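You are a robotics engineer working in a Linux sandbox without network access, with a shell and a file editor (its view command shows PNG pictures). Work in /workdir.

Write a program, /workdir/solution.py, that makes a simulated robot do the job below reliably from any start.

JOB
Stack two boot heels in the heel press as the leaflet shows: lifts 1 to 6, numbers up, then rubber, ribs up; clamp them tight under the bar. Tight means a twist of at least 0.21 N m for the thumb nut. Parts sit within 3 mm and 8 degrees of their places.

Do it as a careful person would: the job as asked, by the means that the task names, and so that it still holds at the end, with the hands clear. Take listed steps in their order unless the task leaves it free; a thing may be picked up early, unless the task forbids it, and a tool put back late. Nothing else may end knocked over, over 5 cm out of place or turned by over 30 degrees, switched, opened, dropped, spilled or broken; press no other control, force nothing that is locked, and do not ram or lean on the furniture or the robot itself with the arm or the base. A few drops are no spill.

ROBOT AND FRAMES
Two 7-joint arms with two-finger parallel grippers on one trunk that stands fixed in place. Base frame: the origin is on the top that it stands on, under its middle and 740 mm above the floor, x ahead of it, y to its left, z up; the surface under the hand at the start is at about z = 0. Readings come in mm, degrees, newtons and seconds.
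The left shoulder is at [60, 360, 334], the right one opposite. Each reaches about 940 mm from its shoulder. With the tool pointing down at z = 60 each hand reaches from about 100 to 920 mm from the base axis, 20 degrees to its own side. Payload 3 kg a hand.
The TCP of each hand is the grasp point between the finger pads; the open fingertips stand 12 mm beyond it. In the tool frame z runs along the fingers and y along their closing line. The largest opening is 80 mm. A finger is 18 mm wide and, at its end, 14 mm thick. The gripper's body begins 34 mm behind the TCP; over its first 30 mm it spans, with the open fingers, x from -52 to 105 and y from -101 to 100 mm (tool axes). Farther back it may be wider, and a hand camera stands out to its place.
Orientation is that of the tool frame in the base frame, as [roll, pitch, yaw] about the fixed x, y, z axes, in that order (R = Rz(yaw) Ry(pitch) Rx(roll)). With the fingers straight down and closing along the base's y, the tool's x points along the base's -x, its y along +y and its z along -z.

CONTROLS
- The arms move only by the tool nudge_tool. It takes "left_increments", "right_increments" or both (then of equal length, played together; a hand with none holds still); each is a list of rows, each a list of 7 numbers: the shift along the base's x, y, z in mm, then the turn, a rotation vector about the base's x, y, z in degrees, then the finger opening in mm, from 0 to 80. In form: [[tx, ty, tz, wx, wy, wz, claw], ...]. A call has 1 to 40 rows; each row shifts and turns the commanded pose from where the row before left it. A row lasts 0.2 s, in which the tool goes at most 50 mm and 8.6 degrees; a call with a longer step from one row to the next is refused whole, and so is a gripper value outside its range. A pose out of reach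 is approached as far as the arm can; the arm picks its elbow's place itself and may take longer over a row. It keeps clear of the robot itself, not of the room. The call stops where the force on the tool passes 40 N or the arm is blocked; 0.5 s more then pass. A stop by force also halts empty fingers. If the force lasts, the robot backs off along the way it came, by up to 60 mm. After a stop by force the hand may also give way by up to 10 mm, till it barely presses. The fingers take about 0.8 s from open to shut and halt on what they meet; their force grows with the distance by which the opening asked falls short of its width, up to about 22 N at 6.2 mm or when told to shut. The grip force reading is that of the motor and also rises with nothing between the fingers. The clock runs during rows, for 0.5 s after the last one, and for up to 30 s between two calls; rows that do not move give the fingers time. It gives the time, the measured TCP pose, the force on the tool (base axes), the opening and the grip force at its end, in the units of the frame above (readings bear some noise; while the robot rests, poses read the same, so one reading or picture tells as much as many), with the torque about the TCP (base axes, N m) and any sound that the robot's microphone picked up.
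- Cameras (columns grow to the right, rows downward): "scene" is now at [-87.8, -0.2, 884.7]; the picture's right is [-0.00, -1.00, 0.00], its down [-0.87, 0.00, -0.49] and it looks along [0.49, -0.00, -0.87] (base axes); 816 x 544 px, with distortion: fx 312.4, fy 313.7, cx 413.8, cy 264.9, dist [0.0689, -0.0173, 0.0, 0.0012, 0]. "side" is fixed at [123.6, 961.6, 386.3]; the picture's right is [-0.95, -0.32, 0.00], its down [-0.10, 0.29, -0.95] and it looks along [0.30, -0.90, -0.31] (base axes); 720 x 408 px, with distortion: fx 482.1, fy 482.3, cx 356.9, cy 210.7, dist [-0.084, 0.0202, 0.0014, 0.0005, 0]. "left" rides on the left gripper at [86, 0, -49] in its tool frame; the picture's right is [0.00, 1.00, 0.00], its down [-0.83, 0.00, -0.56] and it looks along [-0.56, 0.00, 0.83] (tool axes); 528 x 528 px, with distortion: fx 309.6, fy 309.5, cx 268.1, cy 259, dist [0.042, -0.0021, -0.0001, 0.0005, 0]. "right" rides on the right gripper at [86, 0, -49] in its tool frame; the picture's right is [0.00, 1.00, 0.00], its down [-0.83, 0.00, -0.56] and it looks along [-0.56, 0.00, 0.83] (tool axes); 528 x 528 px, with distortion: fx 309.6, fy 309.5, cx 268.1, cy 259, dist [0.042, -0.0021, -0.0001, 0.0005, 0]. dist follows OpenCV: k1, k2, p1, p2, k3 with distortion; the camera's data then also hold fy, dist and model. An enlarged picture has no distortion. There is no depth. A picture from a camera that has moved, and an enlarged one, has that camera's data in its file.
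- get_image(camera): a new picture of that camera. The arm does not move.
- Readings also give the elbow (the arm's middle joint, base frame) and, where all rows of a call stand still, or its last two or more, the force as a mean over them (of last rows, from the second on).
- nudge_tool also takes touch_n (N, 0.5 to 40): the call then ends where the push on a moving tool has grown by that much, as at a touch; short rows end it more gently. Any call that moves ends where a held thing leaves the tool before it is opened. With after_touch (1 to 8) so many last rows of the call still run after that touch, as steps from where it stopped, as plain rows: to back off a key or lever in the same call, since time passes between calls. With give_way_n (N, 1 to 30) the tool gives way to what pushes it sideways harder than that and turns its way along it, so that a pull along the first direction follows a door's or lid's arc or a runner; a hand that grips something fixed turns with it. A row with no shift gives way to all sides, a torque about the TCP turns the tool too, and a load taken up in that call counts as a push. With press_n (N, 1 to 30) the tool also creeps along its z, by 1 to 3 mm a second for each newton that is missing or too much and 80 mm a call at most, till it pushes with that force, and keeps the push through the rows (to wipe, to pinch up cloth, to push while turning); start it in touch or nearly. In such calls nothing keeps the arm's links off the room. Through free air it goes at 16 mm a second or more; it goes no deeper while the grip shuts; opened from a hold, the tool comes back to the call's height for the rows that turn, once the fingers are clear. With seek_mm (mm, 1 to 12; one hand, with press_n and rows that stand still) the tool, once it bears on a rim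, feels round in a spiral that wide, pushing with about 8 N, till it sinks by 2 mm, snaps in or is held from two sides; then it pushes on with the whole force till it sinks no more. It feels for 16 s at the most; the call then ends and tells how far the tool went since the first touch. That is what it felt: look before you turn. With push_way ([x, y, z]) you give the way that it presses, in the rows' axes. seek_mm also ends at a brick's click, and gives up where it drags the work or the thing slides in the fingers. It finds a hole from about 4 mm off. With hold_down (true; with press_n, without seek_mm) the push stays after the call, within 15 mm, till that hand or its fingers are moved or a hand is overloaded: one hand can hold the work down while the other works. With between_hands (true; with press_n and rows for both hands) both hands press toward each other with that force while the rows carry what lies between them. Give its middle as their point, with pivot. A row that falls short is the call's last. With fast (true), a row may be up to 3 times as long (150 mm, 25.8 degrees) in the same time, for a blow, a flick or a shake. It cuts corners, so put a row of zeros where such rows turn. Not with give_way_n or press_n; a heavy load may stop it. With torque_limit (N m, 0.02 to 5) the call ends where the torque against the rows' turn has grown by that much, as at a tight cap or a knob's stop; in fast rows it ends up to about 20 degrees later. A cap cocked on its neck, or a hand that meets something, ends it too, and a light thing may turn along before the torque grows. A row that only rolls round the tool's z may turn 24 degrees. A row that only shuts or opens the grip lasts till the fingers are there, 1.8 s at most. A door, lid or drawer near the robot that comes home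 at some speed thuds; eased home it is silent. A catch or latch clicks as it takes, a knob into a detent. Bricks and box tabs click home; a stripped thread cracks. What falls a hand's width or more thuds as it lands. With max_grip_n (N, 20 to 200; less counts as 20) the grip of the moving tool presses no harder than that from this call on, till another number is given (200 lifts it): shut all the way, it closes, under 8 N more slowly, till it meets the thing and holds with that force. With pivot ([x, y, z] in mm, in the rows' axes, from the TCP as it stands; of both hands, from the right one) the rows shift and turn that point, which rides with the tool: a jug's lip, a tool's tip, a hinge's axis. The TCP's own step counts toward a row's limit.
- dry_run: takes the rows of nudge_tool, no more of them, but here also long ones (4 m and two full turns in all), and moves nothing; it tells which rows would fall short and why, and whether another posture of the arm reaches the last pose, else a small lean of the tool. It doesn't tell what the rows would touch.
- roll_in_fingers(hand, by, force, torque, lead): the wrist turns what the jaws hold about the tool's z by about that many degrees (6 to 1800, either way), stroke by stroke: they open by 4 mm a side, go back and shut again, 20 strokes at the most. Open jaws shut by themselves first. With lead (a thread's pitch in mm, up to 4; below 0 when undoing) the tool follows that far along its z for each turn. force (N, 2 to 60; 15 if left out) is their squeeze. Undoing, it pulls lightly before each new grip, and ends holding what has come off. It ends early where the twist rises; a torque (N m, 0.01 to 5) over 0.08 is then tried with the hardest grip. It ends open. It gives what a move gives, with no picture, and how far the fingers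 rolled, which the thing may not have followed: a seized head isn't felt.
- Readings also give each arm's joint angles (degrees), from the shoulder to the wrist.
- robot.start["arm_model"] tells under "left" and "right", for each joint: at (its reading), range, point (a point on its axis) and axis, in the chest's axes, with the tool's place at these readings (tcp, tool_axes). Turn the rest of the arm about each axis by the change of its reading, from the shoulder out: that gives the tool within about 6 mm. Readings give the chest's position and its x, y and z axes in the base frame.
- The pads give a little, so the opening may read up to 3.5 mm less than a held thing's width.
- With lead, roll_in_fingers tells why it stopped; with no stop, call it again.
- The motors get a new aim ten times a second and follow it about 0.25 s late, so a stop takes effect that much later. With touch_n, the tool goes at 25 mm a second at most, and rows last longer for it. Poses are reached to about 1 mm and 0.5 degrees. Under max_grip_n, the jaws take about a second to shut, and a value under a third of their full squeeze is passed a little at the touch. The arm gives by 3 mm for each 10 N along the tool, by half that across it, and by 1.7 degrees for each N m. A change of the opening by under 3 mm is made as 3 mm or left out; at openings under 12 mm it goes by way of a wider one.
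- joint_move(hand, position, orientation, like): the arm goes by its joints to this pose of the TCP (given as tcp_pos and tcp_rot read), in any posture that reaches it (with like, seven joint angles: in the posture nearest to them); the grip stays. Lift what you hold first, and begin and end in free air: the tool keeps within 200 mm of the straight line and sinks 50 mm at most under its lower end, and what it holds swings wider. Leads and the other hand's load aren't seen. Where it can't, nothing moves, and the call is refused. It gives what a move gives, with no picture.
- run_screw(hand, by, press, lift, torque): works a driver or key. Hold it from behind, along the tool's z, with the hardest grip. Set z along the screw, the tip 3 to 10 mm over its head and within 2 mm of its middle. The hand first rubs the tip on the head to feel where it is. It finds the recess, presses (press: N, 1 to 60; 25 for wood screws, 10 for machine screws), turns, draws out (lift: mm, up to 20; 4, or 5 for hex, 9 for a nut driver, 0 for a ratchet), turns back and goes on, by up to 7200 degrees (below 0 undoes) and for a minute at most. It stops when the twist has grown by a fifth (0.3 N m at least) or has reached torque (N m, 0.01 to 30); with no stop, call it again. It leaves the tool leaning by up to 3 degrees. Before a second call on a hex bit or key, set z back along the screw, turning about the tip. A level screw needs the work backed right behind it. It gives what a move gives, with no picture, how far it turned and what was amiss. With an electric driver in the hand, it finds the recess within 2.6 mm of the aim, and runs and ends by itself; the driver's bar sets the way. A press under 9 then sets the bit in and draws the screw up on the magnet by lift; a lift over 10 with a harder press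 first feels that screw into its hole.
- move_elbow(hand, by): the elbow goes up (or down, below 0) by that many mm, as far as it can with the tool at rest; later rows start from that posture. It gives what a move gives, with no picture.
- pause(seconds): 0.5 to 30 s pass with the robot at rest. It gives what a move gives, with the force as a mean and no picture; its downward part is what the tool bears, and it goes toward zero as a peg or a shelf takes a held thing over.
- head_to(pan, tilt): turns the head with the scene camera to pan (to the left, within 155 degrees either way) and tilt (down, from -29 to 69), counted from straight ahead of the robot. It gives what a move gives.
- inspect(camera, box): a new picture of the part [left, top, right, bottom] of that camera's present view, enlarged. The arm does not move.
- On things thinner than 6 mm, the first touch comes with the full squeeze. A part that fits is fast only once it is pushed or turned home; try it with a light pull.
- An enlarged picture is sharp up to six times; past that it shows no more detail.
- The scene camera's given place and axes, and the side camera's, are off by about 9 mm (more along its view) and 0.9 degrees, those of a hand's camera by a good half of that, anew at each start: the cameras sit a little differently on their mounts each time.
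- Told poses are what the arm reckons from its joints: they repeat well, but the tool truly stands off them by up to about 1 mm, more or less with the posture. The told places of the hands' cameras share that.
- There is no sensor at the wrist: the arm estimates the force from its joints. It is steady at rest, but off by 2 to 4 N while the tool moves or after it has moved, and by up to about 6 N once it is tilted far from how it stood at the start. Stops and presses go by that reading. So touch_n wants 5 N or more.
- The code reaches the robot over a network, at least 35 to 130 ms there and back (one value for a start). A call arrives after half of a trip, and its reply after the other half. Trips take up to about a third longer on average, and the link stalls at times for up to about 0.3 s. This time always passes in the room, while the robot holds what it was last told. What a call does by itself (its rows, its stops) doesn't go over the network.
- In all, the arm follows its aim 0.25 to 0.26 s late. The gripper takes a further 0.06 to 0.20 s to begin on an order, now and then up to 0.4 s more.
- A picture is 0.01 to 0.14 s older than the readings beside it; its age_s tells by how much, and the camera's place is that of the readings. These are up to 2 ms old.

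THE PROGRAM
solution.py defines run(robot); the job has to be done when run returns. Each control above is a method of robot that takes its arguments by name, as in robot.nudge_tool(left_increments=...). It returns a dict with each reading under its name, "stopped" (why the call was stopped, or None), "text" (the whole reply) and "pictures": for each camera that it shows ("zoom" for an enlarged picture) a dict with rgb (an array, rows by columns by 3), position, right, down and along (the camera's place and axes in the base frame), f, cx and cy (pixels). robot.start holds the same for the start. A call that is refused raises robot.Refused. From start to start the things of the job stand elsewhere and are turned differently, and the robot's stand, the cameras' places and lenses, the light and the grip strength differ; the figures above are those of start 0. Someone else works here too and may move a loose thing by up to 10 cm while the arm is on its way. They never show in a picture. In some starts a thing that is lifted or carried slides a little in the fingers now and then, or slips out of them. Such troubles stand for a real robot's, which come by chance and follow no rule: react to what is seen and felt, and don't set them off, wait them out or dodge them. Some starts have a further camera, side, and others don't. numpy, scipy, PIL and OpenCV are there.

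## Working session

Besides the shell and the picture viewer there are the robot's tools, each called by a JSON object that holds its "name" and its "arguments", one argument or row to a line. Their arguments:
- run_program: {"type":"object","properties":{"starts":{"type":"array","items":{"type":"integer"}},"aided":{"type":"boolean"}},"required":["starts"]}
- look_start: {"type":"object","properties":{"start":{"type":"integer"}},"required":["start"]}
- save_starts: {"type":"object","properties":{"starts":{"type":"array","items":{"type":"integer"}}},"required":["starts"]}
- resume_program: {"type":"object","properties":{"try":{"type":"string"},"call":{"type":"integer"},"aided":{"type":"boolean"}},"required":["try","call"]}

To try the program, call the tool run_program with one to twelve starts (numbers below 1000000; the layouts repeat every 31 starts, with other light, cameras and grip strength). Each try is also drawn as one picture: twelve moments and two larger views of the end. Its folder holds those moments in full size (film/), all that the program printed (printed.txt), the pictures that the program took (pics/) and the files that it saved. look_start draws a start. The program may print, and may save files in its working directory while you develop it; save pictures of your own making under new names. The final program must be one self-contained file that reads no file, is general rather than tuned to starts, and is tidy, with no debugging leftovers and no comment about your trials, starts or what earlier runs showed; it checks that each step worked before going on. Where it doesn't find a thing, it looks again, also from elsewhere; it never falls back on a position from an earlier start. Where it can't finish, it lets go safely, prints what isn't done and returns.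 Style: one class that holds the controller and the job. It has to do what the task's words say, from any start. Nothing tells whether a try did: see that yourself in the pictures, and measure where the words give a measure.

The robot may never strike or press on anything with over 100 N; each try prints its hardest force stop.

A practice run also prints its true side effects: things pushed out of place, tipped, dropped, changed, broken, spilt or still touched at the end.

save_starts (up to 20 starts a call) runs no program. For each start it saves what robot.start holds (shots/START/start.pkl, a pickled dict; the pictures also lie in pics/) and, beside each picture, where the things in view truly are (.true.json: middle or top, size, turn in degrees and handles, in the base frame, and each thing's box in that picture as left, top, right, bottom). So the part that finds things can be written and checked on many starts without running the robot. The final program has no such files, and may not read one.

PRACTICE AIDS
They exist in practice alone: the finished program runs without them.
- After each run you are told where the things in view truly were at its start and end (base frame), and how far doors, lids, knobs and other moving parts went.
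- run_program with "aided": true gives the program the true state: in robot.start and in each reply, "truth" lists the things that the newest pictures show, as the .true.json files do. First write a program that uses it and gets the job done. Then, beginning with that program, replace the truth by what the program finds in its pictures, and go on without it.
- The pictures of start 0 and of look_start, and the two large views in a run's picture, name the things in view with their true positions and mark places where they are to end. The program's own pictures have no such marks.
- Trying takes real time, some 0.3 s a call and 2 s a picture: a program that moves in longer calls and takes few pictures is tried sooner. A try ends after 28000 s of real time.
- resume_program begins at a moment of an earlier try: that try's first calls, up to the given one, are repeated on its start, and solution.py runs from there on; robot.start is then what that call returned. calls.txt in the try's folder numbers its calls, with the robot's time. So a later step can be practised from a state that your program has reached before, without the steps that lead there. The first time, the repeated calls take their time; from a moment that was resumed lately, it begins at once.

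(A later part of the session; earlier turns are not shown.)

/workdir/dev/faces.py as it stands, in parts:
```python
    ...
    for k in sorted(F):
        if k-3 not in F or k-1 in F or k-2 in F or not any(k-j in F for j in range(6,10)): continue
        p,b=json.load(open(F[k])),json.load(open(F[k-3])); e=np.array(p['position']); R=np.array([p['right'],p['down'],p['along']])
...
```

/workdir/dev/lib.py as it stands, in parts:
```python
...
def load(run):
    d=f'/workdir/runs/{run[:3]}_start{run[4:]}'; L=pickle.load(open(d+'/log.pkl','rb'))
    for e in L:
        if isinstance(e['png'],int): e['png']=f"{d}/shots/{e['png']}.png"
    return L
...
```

{"name": "run_program", "arguments": {
  "starts": [236,237,238,239,240,241,242,243,244,245,246,247]
}}

```text
start 236: the program ran to its end; ended at 1475 s after 847 calls; force stops 0; side effects: none; picture: runs/065_start236/film.png
truly, at the start (base frame, mm): heel press middle [235.0, 293.0, 44.0], turned -104.0 degrees; heel lift middle [242.0, 606.0, 4.0], turned -61.0 degrees; heel lift middle [418.0, -26.0, 4.0], turned -101.0 degrees; heel lift middle [219.0, 122.0, 4.0], turned -95.0 degrees; heel lift middle [347.0, 478.0, 4.0], turned -86.0 degrees; heel lift middle [156.0, 45.0, 4.0], turned -87.0 degrees; heel lift middle [434.0, 593.0, 4.0], turned -95.0 degrees; heel lift middle [346.0, 106.0, 4.0], turned -91.0 degrees; heel lift middle [182.0, 496.0, 4.0], turned -112.0 degrees; heel lift middle [479.0, 237.0, 4.0], turned -124.0 degrees; heel lift middle [261.0, 502.0, 4.0], turned -94.0 degrees; heel lift middle [468.0, 477.0, 4.0], turned -95.0 degrees; heel lift middle [415.0, 82.0, 4.0], turned -91.0 degrees; rubber top piece middle [439.0, 377.0, 3.0], turned -85.0 degrees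; rubber top piece middle [295.0, 7.0, 3.0], turned -58.0 degrees; clamp bar middle [360.0, 316.0, 6.0], turned -82.0 degrees
truly, at the end (base frame, mm): heel press middle [240.0, 285.0, 44.0], turned -101.0 degrees; heel lift middle [253.0, 325.0, 17.0], turned -101.0 degrees; heel lift middle [237.0, 242.0, 17.0], turned -102.0 degrees; heel lift middle [236.0, 243.0, 24.0], turned -101.0 degrees; heel lift middle [252.0, 326.0, 24.0], turned -101.0 degrees; heel lift middle [234.0, 244.0, 31.0], turned -101.0 degrees; heel lift middle [250.0, 326.0, 31.0], turned -101.0 degrees; heel lift middle [233.0, 244.0, 38.0], turned -101.0 degrees; heel lift middle [248.0, 327.0, 38.0], turned -101.0 degrees; heel lift middle [231.0, 244.0, 45.0], turned -101.0 degrees; heel lift middle [247.0, 327.0, 45.0], turned -101.0 degrees; heel lift middle [246.0, 327.0, 52.0], turned -101.0 degrees; heel lift middle [230.0, 244.0, 52.0], turned -101.0 degrees; rubber top piece middle [245.0, 327.0, 58.0], turned -101.0 degrees; rubber top piece middle [229.0, 244.0, 58.0], turned -101.0 degrees; clamp bar middle [235.0, 285.0, 67.0], turned -101.0 degrees
Both heels are stacked and clamped; the nuts took 0.58 and 0.63 N m.

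start 237: the program ran to its end; ended at 1690 s after 934 calls; force stops 0; side effects: none; picture: runs/065_start237/film.png
truly, at the start (base frame, mm): heel press middle [245.0, 299.0, 44.0], turned -97.0 degrees; heel lift middle [135.0, 531.0, 4.0], turned -105.0 degrees; heel lift middle [466.0, 21.0, 4.0], turned -54.0 degrees; heel lift middle [177.0, 120.0, 4.0], turned -80.0 degrees; heel lift middle [328.0, 496.0, 4.0], turned -87.0 degrees; heel lift middle [192.0, 40.0, 4.0], turned -99.0 degrees; heel lift middle [507.0, 503.0, 4.0], turned -89.0 degrees; heel lift middle [357.0, 100.0, 4.0], turned -89.0 degrees; heel lift middle [249.0, 472.0, 4.0], turned -93.0 degrees; heel lift middle [449.0, 235.0, 4.0], turned -100.0 degrees; heel lift middle [256.0, 587.0, 4.0], turned -52.0 degrees; heel lift middle [414.0, 494.0, 4.0], turned -85.0 degrees; heel lift middle [440.0, 131.0, 4.0], turned -78.0 degrees; rubber top piece middle [440.0, 389.0, 3.0], turned -111.0 degrees; rubber top piece middle [341.0, 9.0, 3.0], turned -75.0 degrees; clamp bar middle [355.0, 308.0, 6.0], turned -95.0 degrees
truly, at the end (base frame, mm): heel press middle [246.0, 299.0, 44.0], turned -98.0 degrees; heel lift middle [257.0, 340.0, 17.0], turned -98.0 degrees; heel lift middle [244.0, 257.0, 17.0], turned -98.0 degrees; heel lift middle [243.0, 257.0, 24.0], turned -98.0 degrees; heel lift middle [255.0, 341.0, 24.0], turned -98.0 degrees; heel lift middle [242.0, 258.0, 31.0], turned -98.0 degrees; heel lift middle [253.0, 340.0, 31.0], turned -98.0 degrees; heel lift middle [240.0, 258.0, 38.0], turned -97.0 degrees; heel lift middle [252.0, 341.0, 38.0], turned -98.0 degrees; heel lift middle [238.0, 258.0, 45.0], turned -99.0 degrees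; heel lift middle [251.0, 341.0, 45.0], turned -98.0 degrees; heel lift middle [249.0, 341.0, 52.0], turned -98.0 degrees; heel lift middle [237.0, 258.0, 52.0], turned -98.0 degrees; rubber top piece middle [248.0, 342.0, 58.0], turned -98.0 degrees; rubber top piece middle [236.0, 258.0, 58.0], turned -98.0 degrees; clamp bar middle [241.0, 300.0, 67.0], turned 82.0 degrees
Trying again: the lift 3 does not lie as it did.
Both heels are stacked and clamped; the nuts took 0.51 and 0.48 N m.

start 238: the program ran to its end; ended at 1651 s after 939 calls; force stops 0; side effects: none; picture: runs/065_start238/film.png
truly, at the start (base frame, mm): heel press middle [255.0, 289.0, 44.0], turned -89.0 degrees; heel lift middle [159.0, 515.0, 4.0], turned -130.0 degrees; heel lift middle [453.0, -16.0, 4.0], turned -101.0 degrees; heel lift middle [156.0, 173.0, 4.0], turned -85.0 degrees; heel lift middle [356.0, 476.0, 4.0], turned -98.0 degrees; heel lift middle [246.0, 43.0, 4.0], turned -125.0 degrees; heel lift middle [432.0, 598.0, 4.0], turned -68.0 degrees; heel lift middle [333.0, 107.0, 4.0], turned -72.0 degrees; heel lift middle [261.0, 477.0, 4.0], turned -101.0 degrees; heel lift middle [444.0, 235.0, 4.0], turned -78.0 degrees; heel lift middle [337.0, 569.0, 4.0], turned -89.0 degrees; heel lift middle [453.0, 465.0, 4.0], turned -90.0 degrees; heel lift middle [448.0, 161.0, 4.0], turned -113.0 degrees; rubber top piece middle [481.0, 392.0, 3.0], turned -72.0 degrees; rubber top piece middle [331.0, 9.0, 3.0], turned -73.0 degrees; clamp bar middle [375.0, 282.0, 6.0], turned -89.0 degrees
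truly, at the end (base frame, mm): heel press middle [257.0, 287.0, 44.0], turned -89.0 degrees; heel lift middle [261.0, 329.0, 17.0], turned -89.0 degrees; heel lift middle [263.0, 245.0, 17.0], turned -89.0 degrees; heel lift middle [261.0, 246.0, 24.0], turned -89.0 degrees; heel lift middle [260.0, 330.0, 24.0], turned -89.0 degrees; heel lift middle [260.0, 245.0, 31.0], turned -89.0 degrees; heel lift middle [258.0, 330.0, 31.0], turned -89.0 degrees; heel lift middle [258.0, 245.0, 38.0], turned -89.0 degrees; heel lift middle [257.0, 330.0, 38.0], turned -89.0 degrees; heel lift middle [257.0, 245.0, 45.0], turned -89.0 degrees; heel lift middle [255.0, 330.0, 45.0], turned -89.0 degrees; heel lift middle [254.0, 330.0, 52.0], turned -88.0 degrees; heel lift middle [255.0, 245.0, 52.0], turned -89.0 degrees; rubber top piece middle [252.0, 330.0, 58.0], turned -90.0 degrees; rubber top piece middle [253.0, 245.0, 58.0], turned -89.0 degrees; clamp bar middle [252.0, 287.0, 67.0], turned 91.0 degrees
Trying again: the right hand did not get there (out of reach).
Both heels are stacked and clamped; the nuts took 0.59 and 0.60 N m.

start 239: the program ran to its end; ended at 1664 s after 974 calls; force stops 0; side effects: none; picture: runs/065_start239/film.png
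truly, at the start (base frame, mm): heel press middle [247.0, 200.0, 44.0], turned -91.0 degrees; heel lift middle [486.0, -66.0, 4.0], turned -81.0 degrees; heel lift middle [177.0, 18.0, 4.0], turned -92.0 degrees; heel lift middle [331.0, 398.0, 4.0], turned -102.0 degrees; heel lift middle [197.0, -86.0, 4.0], turned -88.0 degrees; heel lift middle [465.0, 493.0, 4.0], turned -128.0 degrees; heel lift middle [331.0, 18.0, 4.0], turned -106.0 degrees; heel lift middle [239.0, 388.0, 4.0], turned -91.0 degrees; heel lift middle [431.0, 99.0, 4.0], turned -82.0 degrees; heel lift middle [284.0, 508.0, 4.0], turned -108.0 degrees; heel lift middle [467.0, 361.0, 4.0], turned -68.0 degrees; heel lift middle [422.0, 9.0, 4.0], turned -97.0 degrees; rubber top piece middle [433.0, 286.0, 3.0], turned -82.0 degrees; rubber top piece middle [317.0, -92.0, 3.0], turned -125.0 degrees; clamp bar middle [361.0, 190.0, 6.0], turned -88.0 degrees; thumb nut middle [420.0, 201.0, 7.0], turned -69.0 degrees
truly, at the end (base frame, mm): heel press middle [247.0, 198.0, 44.0], turned -92.0 degrees; heel lift middle [254.0, 240.0, 17.0], turned -93.0 degrees; heel lift middle [251.0, 156.0, 17.0], turned -93.0 degrees; heel lift middle [249.0, 156.0, 24.0], turned -93.0 degrees; heel lift middle [252.0, 240.0, 24.0], turned -92.0 degrees; heel lift middle [248.0, 156.0, 31.0], turned -93.0 degrees; heel lift middle [251.0, 240.0, 31.0], turned -92.0 degrees; heel lift middle [246.0, 156.0, 38.0], turned -92.0 degrees; heel lift middle [250.0, 240.0, 38.0], turned -92.0 degrees; heel lift middle [245.0, 156.0, 45.0], turned -93.0 degrees; heel lift middle [248.0, 240.0, 45.0], turned -92.0 degrees; heel lift middle [247.0, 240.0, 52.0], turned -92.0 degrees; heel lift middle [244.0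, 156.0, 52.0], turned -93.0 degrees; rubber top piece middle [245.0, 240.0, 58.0], turned -92.0 degrees; rubber top piece middle [242.0, 156.0, 58.0], turned -92.0 degrees; clamp bar middle [242.0, 198.0, 67.0], turned -92.0 degrees
Trying again: the lift 1 does not lie as it did.
Both heels are stacked and clamped; the nuts took 0.48 and 0.47 N m.

start 240: the program ran to its end; ended at 1482 s after 861 calls; force stops 0; side effects: none; picture: runs/065_start240/film.png
truly, at the start (base frame, mm): heel press middle [227.0, 115.0, 44.0], turned -93.0 degrees; heel lift middle [229.0, 368.0, 4.0], turned -110.0 degrees; heel lift middle [408.0, -237.0, 4.0], turned -85.0 degrees; heel lift middle [196.0, -66.0, 4.0], turned -59.0 degrees; heel lift middle [337.0, 291.0, 4.0], turned -121.0 degrees; heel lift middle [127.0, -174.0, 4.0], turned -66.0 degrees; heel lift middle [483.0, 383.0, 4.0], turned -111.0 degrees; heel lift middle [326.0, -71.0, 4.0], turned -76.0 degrees; heel lift middle [235.0, 279.0, 4.0], turned -91.0 degrees; heel lift middle [478.0, 5.0, 4.0], turned -113.0 degrees; heel lift middle [338.0, 418.0, 4.0], turned -81.0 degrees; heel lift middle [442.0, 266.0, 4.0], turned -59.0 degrees; heel lift middle [403.0, -155.0, 4.0], turned -108.0 degrees; rubber top piece middle [476.0, 192.0, 3.0], turned -101.0 degrees; rubber top piece middle [228.0, -205.0, 3.0], turned -87.0 degrees; clamp bar middle [371.0, 91.0, 6.0], turned -95.0 degrees
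truly, at the end (base frame, mm): heel press middle [224.0, 116.0, 44.0], turned -92.0 degrees; heel lift middle [231.0, 156.0, 17.0], turned -93.0 degrees; heel lift middle [228.0, 74.0, 17.0], turned -92.0 degrees; heel lift middle [226.0, 73.0, 24.0], turned -91.0 degrees; heel lift middle [229.0, 158.0, 24.0], turned -92.0 degrees; heel lift middle [224.0, 74.0, 31.0], turned -92.0 degrees; heel lift middle [228.0, 158.0, 31.0], turned -92.0 degrees; heel lift middle [223.0, 73.0, 38.0], turned -92.0 degrees; heel lift middle [226.0, 158.0, 38.0], turned -92.0 degrees; heel lift middle [222.0, 74.0, 45.0], turned -92.0 degrees; heel lift middle [225.0, 158.0, 45.0], turned -92.0 degrees; heel lift middle [223.0, 158.0, 52.0], turned -92.0 degrees; heel lift middle [221.0, 74.0, 52.0], turned -92.0 degrees; rubber top piece middle [222.0, 158.0, 58.0], turned -92.0 degrees; rubber top piece middle [219.0, 74.0, 58.0], turned -92.0 degrees; clamp bar middle [219.0, 116.0, 67.0], turned -92.0 degrees
Both heels are stacked and clamped; the nuts took 0.46 and 0.32 N m.

start 241: the program ran to its end; ended at 2437 s after 1519 calls; force stops 0; side effects: none; picture: runs/065_start241/film.png
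truly, at the start (base frame, mm): heel press middle [219.0, 299.0, 44.0], turned -87.0 degrees; heel lift middle [131.0, 489.0, 4.0], turned -89.0 degrees; heel lift middle [429.0, 0.0, 4.0], turned -109.0 degrees; heel lift middle [220.0, 118.0, 4.0], turned -99.0 degrees; heel lift middle [337.0, 488.0, 4.0], turned -109.0 degrees; heel lift middle [236.0, -15.0, 4.0], turned -95.0 degrees; heel lift middle [496.0, 557.0, 4.0], turned -123.0 degrees; heel lift middle [348.0, 131.0, 4.0], turned -105.0 degrees; heel lift middle [234.0, 493.0, 4.0], turned -84.0 degrees; heel lift middle [477.0, 225.0, 4.0], turned -93.0 degrees; heel lift middle [363.0, 609.0, 4.0], turned -77.0 degrees; heel lift middle [466.0, 461.0, 4.0], turned -119.0 degrees; heel lift middle [476.0, 103.0, 4.0], turned -95.0 degrees; rubber top piece middle [463.0, 372.0, 3.0], turned -73.0 degrees; rubber top piece middle [307.0, 11.0, 3.0], turned -91.0 degrees; clamp bar middle [375.0, 315.0, 6.0], turned -86.0 degrees
truly, at the end (base frame, mm): heel press middle [220.0, 296.0, 44.0], turned -87.0 degrees; heel lift middle [223.0, 338.0, 17.0], turned -87.0 degrees; heel lift middle [227.0, 254.0, 17.0], turned -87.0 degrees; heel lift middle [225.0, 255.0, 24.0], turned -87.0 degrees; heel lift middle [221.0, 338.0, 24.0], turned -87.0 degrees; heel lift middle [224.0, 254.0, 31.0], turned -87.0 degrees; heel lift middle [220.0, 338.0, 31.0], turned -87.0 degrees; heel lift middle [222.0, 254.0, 38.0], turned -87.0 degrees; heel lift middle [218.0, 338.0, 38.0], turned -87.0 degrees; heel lift middle [221.0, 254.0, 45.0], turned -87.0 degrees; heel lift middle [216.0, 338.0, 45.0], turned -88.0 degrees; heel lift middle [215.0, 338.0, 52.0], turned -87.0 degrees; heel lift middle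 [219.0, 254.0, 52.0], turned -87.0 degrees; rubber top piece middle [214.0, 338.0, 58.0], turned -87.0 degrees; rubber top piece middle [218.0, 254.0, 58.0], turned -87.0 degrees; clamp bar middle [214.0, 296.0, 67.0], turned -87.0 degrees
Both heels are stacked and clamped; the nuts took 0.40 and 0.39 N m.

start 242: the program ran to its end; ended at 1787 s after 1052 calls; force stops 0; side effects: none; picture: runs/065_start242/film.png
truly, at the start (base frame, mm): heel press middle [243.0, 117.0, 44.0], turned -92.0 degrees; heel lift middle [228.0, 409.0, 4.0], turned -76.0 degrees; heel lift middle [419.0, -221.0, 4.0], turned -63.0 degrees; heel lift middle [177.0, -81.0, 4.0], turned -128.0 degrees; heel lift middle [353.0, 274.0, 4.0], turned -94.0 degrees; heel lift middle [153.0, -199.0, 4.0], turned -101.0 degrees; heel lift middle [450.0, 396.0, 4.0], turned -61.0 degrees; heel lift middle [356.0, -80.0, 4.0], turned -94.0 degrees; heel lift middle [135.0, 152.0, 4.0], turned -87.0 degrees; heel lift middle [445.0, 20.0, 4.0], turned -111.0 degrees; heel lift middle [274.0, 302.0, 4.0], turned -73.0 degrees; heel lift middle [462.0, 307.0, 4.0], turned -65.0 degrees; heel lift middle [490.0, -79.0, 4.0], turned -105.0 degrees; rubber top piece middle [456.0, 186.0, 3.0], turned -86.0 degrees; rubber top piece middle [287.0, -91.0, 3.0], turned -100.0 degrees; clamp bar middle [360.0, 105.0, 6.0], turned -86.0 degrees
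truly, at the end (base frame, mm): heel press middle [241.0, 117.0, 44.0], turned -91.0 degrees; heel lift middle [246.0, 159.0, 17.0], turned -91.0 degrees; heel lift middle [246.0, 75.0, 17.0], turned -90.0 degrees; heel lift middle [244.0, 74.0, 24.0], turned -91.0 degrees; heel lift middle [246.0, 159.0, 24.0], turned -91.0 degrees; heel lift middle [242.0, 74.0, 31.0], turned -90.0 degrees; heel lift middle [243.0, 159.0, 31.0], turned -90.0 degrees; heel lift middle [241.0, 75.0, 38.0], turned -90.0 degrees; heel lift middle [242.0, 159.0, 38.0], turned -91.0 degrees; heel lift middle [240.0, 75.0, 45.0], turned -90.0 degrees; heel lift middle [240.0, 159.0, 45.0], turned -91.0 degrees; heel lift middle [239.0, 159.0, 52.0], turned -91.0 degrees; heel lift middle [239.0, 75.0, 52.0], turned -90.0 degrees; rubber top piece middle [238.0, 159.0, 58.0], turned -91.0 degrees; rubber top piece middle [237.0, 75.0, 58.0], turned -91.0 degrees; clamp bar middle [236.0, 117.0, 67.0], turned -91.0 degrees
Both heels are stacked and clamped; the nuts took 0.40 and 0.36 N m.

start 243: the program ran to its end; ended at 1602 s after 988 calls; force stops 0; side effects: none; picture: runs/065_start243/film.png
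truly, at the start (base frame, mm): heel press middle [240.0, 107.0, 44.0], turned -80.0 degrees; heel lift middle [209.0, 376.0, 4.0], turned -116.0 degrees; heel lift middle [529.0, -99.0, 4.0], turned -78.0 degrees; heel lift middle [157.0, -79.0, 4.0], turned -76.0 degrees; heel lift middle [345.0, 286.0, 4.0], turned -93.0 degrees; heel lift middle [118.0, -174.0, 4.0], turned -114.0 degrees; heel lift middle [485.0, 395.0, 4.0], turned -83.0 degrees; heel lift middle [251.0, -124.0, 4.0], turned -114.0 degrees; heel lift middle [206.0, 286.0, 4.0], turned -81.0 degrees; heel lift middle [490.0, 32.0, 4.0], turned -94.0 degrees; heel lift middle [388.0, 365.0, 4.0], turned -89.0 degrees; heel lift middle [458.0, 288.0, 4.0], turned -116.0 degrees; heel lift middle [365.0, -80.0, 4.0], turned -107.0 degrees; rubber top piece middle [449.0, 178.0, 3.0], turned -92.0 degrees; rubber top piece middle [433.0, -184.0, 3.0], turned -129.0 degrees; clamp bar middle [360.0, 104.0, 6.0], turned -89.0 degrees
truly, at the end (base frame, mm): heel press middle [237.0, 107.0, 44.0], turned -79.0 degrees; heel lift middle [235.0, 149.0, 17.0], turned -79.0 degrees; heel lift middle [250.0, 67.0, 17.0], turned -80.0 degrees; heel lift middle [248.0, 67.0, 24.0], turned -79.0 degrees; heel lift middle [233.0, 149.0, 24.0], turned -79.0 degrees; heel lift middle [247.0, 66.0, 31.0], turned -80.0 degrees; heel lift middle [231.0, 149.0, 31.0], turned -79.0 degrees; heel lift middle [246.0, 66.0, 38.0], turned -79.0 degrees; heel lift middle [230.0, 149.0, 38.0], turned -79.0 degrees; heel lift middle [245.0, 66.0, 45.0], turned -79.0 degrees; heel lift middle [228.0, 148.0, 45.0], turned -79.0 degrees; heel lift middle [227.0, 148.0, 52.0], turned -79.0 degrees; heel lift middle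 [243.0, 65.0, 52.0], turned -79.0 degrees; rubber top piece middle [226.0, 148.0, 58.0], turned -79.0 degrees; rubber top piece middle [242.0, 66.0, 58.0], turned -79.0 degrees; clamp bar middle [232.0, 107.0, 67.0], turned 101.0 degrees
Trying again: the lift 2 slipped out of the fingers.
Trying again: the lift 2 slipped out of the fingers.
Trying again: the bar slipped out of the fingers.
Trying again: the bar slipped out of the fingers.
Both heels are stacked and clamped; the nuts took 0.39 and 0.43 N m.

start 244: the program ran to its end; ended at 1826 s after 1086 calls; force stops 0; side effects: none; picture: runs/065_start244/film.png
truly, at the start (base frame, mm): heel press middle [233.0, 309.0, 44.0], turned -78.0 degrees; heel lift middle [243.0, 592.0, 4.0], turned -112.0 degrees; heel lift middle [331.0, -40.0, 4.0], turned -89.0 degrees; heel lift middle [260.0, 106.0, 4.0], turned -107.0 degrees; heel lift middle [352.0, 462.0, 4.0], turned -95.0 degrees; heel lift middle [147.0, 52.0, 4.0], turned -100.0 degrees; heel lift middle [479.0, 601.0, 4.0], turned -89.0 degrees; heel lift middle [355.0, 131.0, 4.0], turned -81.0 degrees; heel lift middle [202.0, 505.0, 4.0], turned -114.0 degrees; heel lift middle [473.0, 199.0, 4.0], turned -88.0 degrees; heel lift middle [347.0, 595.0, 4.0], turned -62.0 degrees; heel lift middle [466.0, 475.0, 4.0], turned -106.0 degrees; heel lift middle [440.0, 122.0, 4.0], turned -122.0 degrees; rubber top piece middle [479.0, 380.0, 3.0], turned -74.0 degrees; rubber top piece middle [370.0, 39.0, 3.0], turned -125.0 degrees; clamp bar middle [365.0, 299.0, 6.0], turned -98.0 degrees
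truly, at the end (base frame, mm): heel press middle [232.0, 308.0, 44.0], turned -80.0 degrees; heel lift middle [230.0, 350.0, 17.0], turned -80.0 degrees; heel lift middle [244.0, 268.0, 17.0], turned -80.0 degrees; heel lift middle [242.0, 268.0, 24.0], turned -80.0 degrees; heel lift middle [228.0, 351.0, 24.0], turned -80.0 degrees; heel lift middle [240.0, 267.0, 31.0], turned -80.0 degrees; heel lift middle [227.0, 350.0, 31.0], turned -80.0 degrees; heel lift middle [238.0, 267.0, 38.0], turned -80.0 degrees; heel lift middle [225.0, 349.0, 38.0], turned -80.0 degrees; heel lift middle [237.0, 267.0, 45.0], turned -80.0 degrees; heel lift middle [224.0, 350.0, 45.0], turned -80.0 degrees; heel lift middle [222.0, 349.0, 52.0], turned -80.0 degrees; heel lift middle [236.0, 267.0, 52.0], turned -80.0 degrees; rubber top piece middle [221.0, 349.0, 58.0], turned -80.0 degrees; rubber top piece middle [235.0, 266.0, 58.0], turned -80.0 degrees; clamp bar middle [227.0, 307.0, 67.0], turned 100.0 degrees
Trying again: the lift 2 does not lie as it did.
Both heels are stacked and clamped; the nuts took 0.55 and 0.54 N m.

start 245: the program ran to its end; ended at 1429 s after 817 calls; force stops 0; side effects: none; picture: runs/065_start245/film.png
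truly, at the start (base frame, mm): heel press middle [254.0, 88.0, 44.0], turned -76.0 degrees; heel lift middle [229.0, 364.0, 4.0], turned -112.0 degrees; heel lift middle [442.0, -166.0, 4.0], turned -71.0 degrees; heel lift middle [235.0, -92.0, 4.0], turned -85.0 degrees; heel lift middle [354.0, 290.0, 4.0], turned -98.0 degrees; heel lift middle [178.0, -171.0, 4.0], turned -95.0 degrees; heel lift middle [446.0, 420.0, 4.0], turned -103.0 degrees; heel lift middle [327.0, -102.0, 4.0], turned -92.0 degrees; heel lift middle [196.0, 268.0, 4.0], turned -98.0 degrees; heel lift middle [495.0, 51.0, 4.0], turned -95.0 degrees; heel lift middle [328.0, 401.0, 4.0], turned -61.0 degrees; heel lift middle [488.0, 283.0, 4.0], turned -113.0 degrees; heel lift middle [463.0, -69.0, 4.0], turned -126.0 degrees; rubber top piece middle [453.0, 179.0, 3.0], turned -93.0 degrees; rubber top piece middle [328.0, -215.0, 3.0], turned -69.0 degrees; clamp bar middle [370.0, 108.0, 6.0], turned -94.0 degrees
truly, at the end (base frame, mm): heel press middle [255.0, 88.0, 44.0], turned -76.0 degrees; heel lift middle [251.0, 130.0, 17.0], turned -77.0 degrees; heel lift middle [270.0, 49.0, 17.0], turned -77.0 degrees; heel lift middle [269.0, 48.0, 24.0], turned -76.0 degrees; heel lift middle [249.0, 130.0, 24.0], turned -77.0 degrees; heel lift middle [267.0, 48.0, 31.0], turned -77.0 degrees; heel lift middle [247.0, 130.0, 31.0], turned -76.0 degrees; heel lift middle [265.0, 48.0, 38.0], turned -77.0 degrees; heel lift middle [246.0, 130.0, 38.0], turned -76.0 degrees; heel lift middle [264.0, 47.0, 45.0], turned -77.0 degrees; heel lift middle [244.0, 129.0, 45.0], turned -76.0 degrees; heel lift middle [243.0, 128.0, 52.0], turned -76.0 degrees; heel lift middle [263.0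, 47.0, 52.0], turned -77.0 degrees; rubber top piece middle [241.0, 128.0, 58.0], turned -76.0 degrees; rubber top piece middle [262.0, 46.0, 58.0], turned -76.0 degrees; clamp bar middle [250.0, 86.0, 67.0], turned -76.0 degrees
Trying again: the lift 1 slipped out of the fingers.
Both heels are stacked and clamped; the nuts took 0.53 and 0.46 N m.

start 246: the program ran to its end; ended at 1338 s after 805 calls; force stops 0; side effects: none; picture: runs/065_start246/film.png
truly, at the start (base frame, mm): heel press middle [233.0, 86.0, 44.0], turned -83.0 degrees; heel lift middle [213.0, 365.0, 4.0], turned -90.0 degrees; heel lift middle [423.0, -180.0, 4.0], turned -76.0 degrees; heel lift middle [242.0, -92.0, 4.0], turned -75.0 degrees; heel lift middle [346.0, 274.0, 4.0], turned -92.0 degrees; heel lift middle [132.0, -98.0, 4.0], turned -75.0 degrees; heel lift middle [520.0, 324.0, 4.0], turned -87.0 degrees; heel lift middle [339.0, -83.0, 4.0], turned -90.0 degrees; heel lift middle [229.0, 294.0, 4.0], turned -83.0 degrees; heel lift middle [438.0, 44.0, 4.0], turned -96.0 degrees; heel lift middle [447.0, 368.0, 4.0], turned -83.0 degrees; heel lift middle [328.0, 356.0, 4.0], turned -115.0 degrees; heel lift middle [424.0, -39.0, 4.0], turned -112.0 degrees; rubber top piece middle [422.0, 263.0, 3.0], turned -80.0 degrees; rubber top piece middle [237.0, -204.0, 3.0], turned -114.0 degrees; clamp bar middle [342.0, 112.0, 6.0], turned -83.0 degrees
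truly, at the end (base frame, mm): heel press middle [232.0, 85.0, 44.0], turned -83.0 degrees; heel lift middle [232.0, 127.0, 17.0], turned -83.0 degrees; heel lift middle [242.0, 45.0, 17.0], turned -83.0 degrees; heel lift middle [240.0, 44.0, 24.0], turned -83.0 degrees; heel lift middle [230.0, 127.0, 24.0], turned -83.0 degrees; heel lift middle [239.0, 44.0, 31.0], turned -83.0 degrees; heel lift middle [228.0, 128.0, 31.0], turned -83.0 degrees; heel lift middle [237.0, 44.0, 38.0], turned -83.0 degrees; heel lift middle [227.0, 127.0, 38.0], turned -83.0 degrees; heel lift middle [236.0, 44.0, 45.0], turned -83.0 degrees; heel lift middle [226.0, 127.0, 45.0], turned -83.0 degrees; heel lift middle [225.0, 127.0, 52.0], turned -83.0 degrees; heel lift middle [234.0, 44.0, 52.0], turned -83.0 degrees; rubber top piece middle [223.0, 127.0, 58.0], turned -83.0 degrees; rubber top piece middle [233.0, 44.0, 58.0], turned -83.0 degrees; clamp bar middle [226.0, 86.0, 67.0], turned -83.0 degrees
Both heels are stacked and clamped; the nuts took 0.38 and 0.44 N m.

start 247: the program ran to its end; ended at 1744 s after 988 calls; force stops 0; side effects: none; picture: runs/065_start247/film.png
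truly, at the start (base frame, mm): heel press middle [237.0, 411.0, 44.0], turned -100.0 degrees; heel lift middle [151.0, 692.0, 4.0], turned -121.0 degrees; heel lift middle [431.0, 137.0, 4.0], turned -95.0 degrees; heel lift middle [252.0, 220.0, 4.0], turned -90.0 degrees; heel lift middle [330.0, 598.0, 4.0], turned -101.0 degrees; heel lift middle [124.0, 215.0, 4.0], turned -88.0 degrees; heel lift middle [424.0, 701.0, 4.0], turned -117.0 degrees; heel lift middle [330.0, 208.0, 4.0], turned -94.0 degrees; heel lift middle [159.0, 588.0, 4.0], turned -67.0 degrees; heel lift middle [416.0, 321.0, 4.0], turned -107.0 degrees; heel lift middle [333.0, 719.0, 4.0], turned -97.0 degrees; heel lift middle [441.0, 603.0, 4.0], turned -90.0 degrees; heel lift middle [416.0, 227.0, 4.0], turned -75.0 degrees; rubber top piece middle [474.0, 518.0, 3.0], turned -119.0 degrees; rubber top piece middle [312.0, 79.0, 3.0], turned -86.0 degrees; clamp bar middle [341.0, 398.0, 6.0], turned -92.0 degrees
truly, at the end (base frame, mm): heel press middle [236.0, 411.0, 44.0], turned -98.0 degrees; heel lift middle [248.0, 451.0, 17.0], turned -98.0 degrees; heel lift middle [234.0, 369.0, 17.0], turned -98.0 degrees; heel lift middle [233.0, 369.0, 24.0], turned -98.0 degrees; heel lift middle [246.0, 452.0, 24.0], turned -98.0 degrees; heel lift middle [231.0, 369.0, 31.0], turned -98.0 degrees; heel lift middle [244.0, 453.0, 31.0], turned -98.0 degrees; heel lift middle [230.0, 369.0, 38.0], turned -98.0 degrees; heel lift middle [242.0, 453.0, 38.0], turned -98.0 degrees; heel lift middle [229.0, 370.0, 45.0], turned -98.0 degrees; heel lift middle [241.0, 453.0, 45.0], turned -99.0 degrees; heel lift middle [240.0, 453.0, 52.0], turned -98.0 degrees; heel lift middle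 [228.0, 370.0, 52.0], turned -98.0 degrees; rubber top piece middle [239.0, 453.0, 58.0], turned -98.0 degrees; rubber top piece middle [226.0, 370.0, 58.0], turned -98.0 degrees; clamp bar middle [231.0, 412.0, 67.0], turned 82.0 degrees
Both heels are stacked and clamped; the nuts took 0.49 and 0.54 N m.
```

```bash
cd /workdir/dev; cmp /workdir/solution.py /workdir/runs/065_start247/solution.py && echo "solution.py is the file that ran"; cp /workdir/solution.py final_065.py
sed -i 's/if k-3 not in F or k-1 in F or k-2 in F or not any(k-j in F for j in range(6,10)): continue/if k-3 not in F or k-1 in F or k-2 in F or not any(k-j in F for j in range(6,14)): continue/' faces.py
python3 faces.py 065 236:238,290 237:246,299 238:256,288 239:247,199 240:226,115 241:219,298 242:242,117 243:239,107 244:233,309 245:254,88 246:233,86 247:237,411; cp /tmp/m.png /tmp/faces.png
python3 - <<'EOF'
import glob,json,cv2,numpy as np
P={236:(240,285,-101),237:(246,299,-98),238:(257,287,-89),239:(247,198,-92),240:(224,116,-92),241:(220,296,-87),242:(241,117,-91),243:(237,107,-79),244:(232,308,-80),245:(255,88,-76),246:(232,85,-83),247:(236,411,-98)}
T=[];S=200
for s,(x,y,a) in P.items():
    F=sorted(glob.glob(f'/workdir/runs/065_start{s}/pics/*_zoom.json'),key=lambda f:-int(f.split('/')[-1][:-10]))
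    c,n=np.cos(np.radians(a)),np.sin(np.radians(a))
    for side in(1,-1):
        N=np.array([x+c*98*side+n*6,y+n*98*side-c*6,80])
        for f in F:
            p=json.load(open(f)); q=np.array([p['right'],p['down'],p['along']])@(N-p['position']); u=q[:2]/q[2]*p['f']+(p['cx'],p['cy'])
            if 60<q[2]<190 and abs(u-264).max()<110: break
        im=cv2.imread(f[:-5]+'.png'); M=np.array([[1,0,0],[0,1,0]],float)*S/(90*p['f']/q[2]); M[:,2]=S/2-M[0,0]*u
        t=cv2.warpAffine(im,M,(S,S),flags=cv2.INTER_AREA); t=(255*np.clip(t/max(20,np.percentile(t,98)),0,1)**0.8).astype(np.uint8)
        cv2.putText(t,f"{s}/{f.split('/')[-1][:-10]}",(2,14),0,0.5,(255,0,0),1); T.append(t)
cv2.imwrite('/tmp/nuts.png',np.vstack([np.hstack(T[i:i+8]) for i in range(0,24,8)]))
EOF
```

```text
solution.py is the file that ran
236 16; 237 15; 238 14; 239 13; 240 14; 241 17; 242 13; 243 16; 244 16; 245 15; 246 14; 247 14; 
```

View /tmp/faces.png

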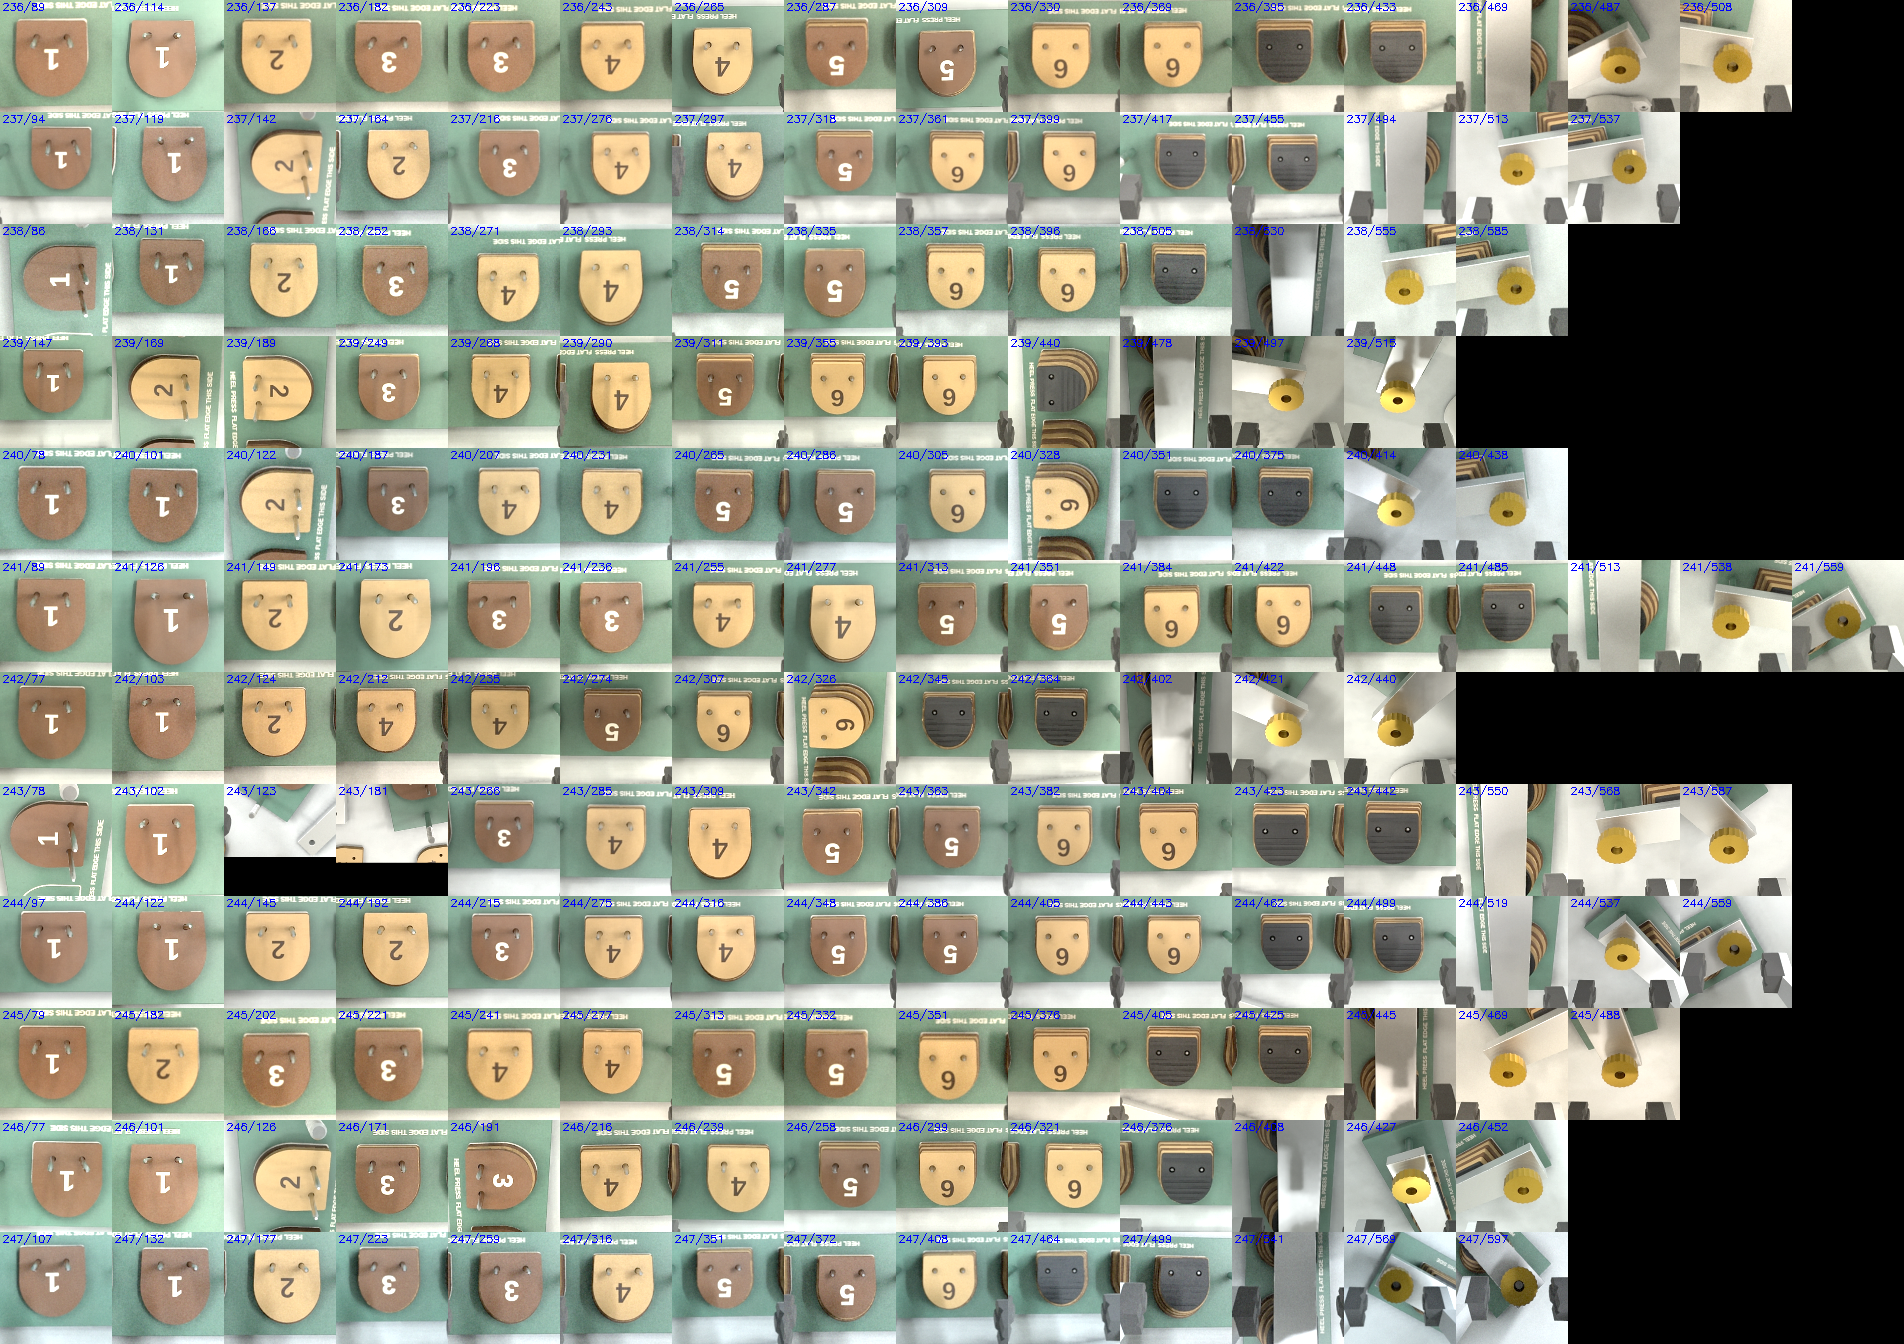

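View /tmp/nuts.png

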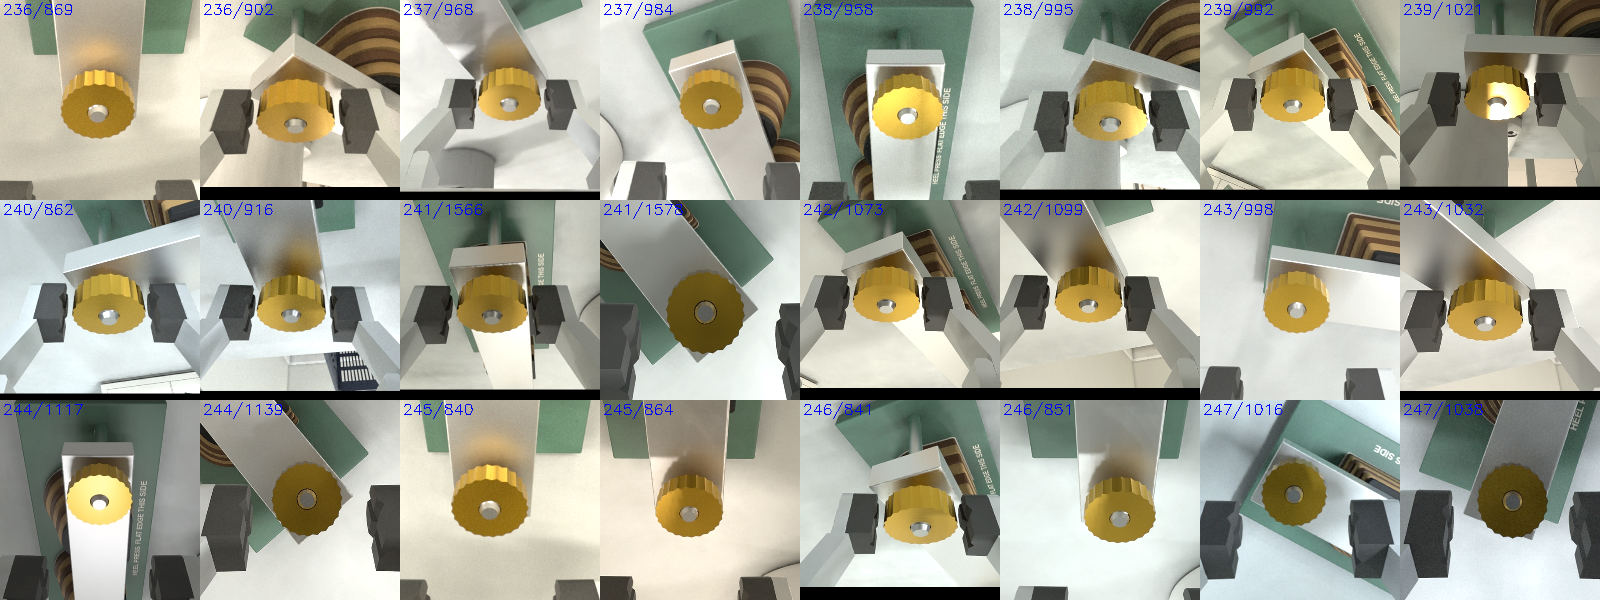

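```bash
cd /workdir && cmp solution.py dev/final_065.py && echo identical && python3 -c "import ast;t=ast.parse(open('solution.py').read());print([type(n).__name__+':'+n.name for n in t.body if isinstance(n,(ast.ClassDef,ast.FunctionDef))])" && wc -l solution.py && grep -nE "open\(|imwrite|imread|pickle|truth|np\.(load|save)" solution.py || echo "no file access or truth use"
```

```text
identical
['FunctionDef:pose', 'FunctionDef:turn_of', 'FunctionDef:near', 'FunctionDef:raised', 'FunctionDef:twisted', 'FunctionDef:levelled', 'FunctionDef:carry', 'FunctionDef:grid', 'FunctionDef:scattered', 'FunctionDef:box', 'FunctionDef:gaps', 'FunctionDef:trace', 'FunctionDef:circle', 'FunctionDef:rectangle', 'FunctionDef:heel_outline', 'FunctionDef:shape', 'FunctionDef:heel_shape', 'FunctionDef:press_shape', 'FunctionDef:leaflet_shape', 'FunctionDef:edges', 'FunctionDef:askew', 'FunctionDef:body', 'FunctionDef:beads', 'FunctionDef:gripper_spheres', 'FunctionDef:link_step', 'FunctionDef:link_frames', 'FunctionDef:tool_at', 'FunctionDef:arm_spheres', 'FunctionDef:solve_joints', 'FunctionDef:project', 'FunctionDef:project_edges', 'FunctionDef:sample', 'FunctionDef:slopes', 'FunctionDef:visible', 'FunctionDef:edge_field', 'FunctionDef:alignment', 'FunctionDef:upper_edges', 'FunctionDef:search', 'FunctionDef:edges_near', 'FunctionDef:fit', 'FunctionDef:merit', 'FunctionDef:around', 'FunctionDef:coloured_spots', 'FunctionDef:colour_of', 'FunctionDef:likeness', 'FunctionDef:has_colour', 'FunctionDef:evidence', 'FunctionDef:stray_seeds', 'FunctionDef:resemblance', 'FunctionDef:stray_poses', 'FunctionDef:turned_over', 'FunctionDef:face_down', 'FunctionDef:stance', 'FunctionDef:tip_depth', 'FunctionDef:pinch', 'FunctionDef:dab', 'FunctionDef:grips', 'FunctionDef:snatches', 'FunctionDef:seats',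 'ClassDef:HeelPressJob', 'FunctionDef:run']
1792 solution.py
no file access or truth use
```

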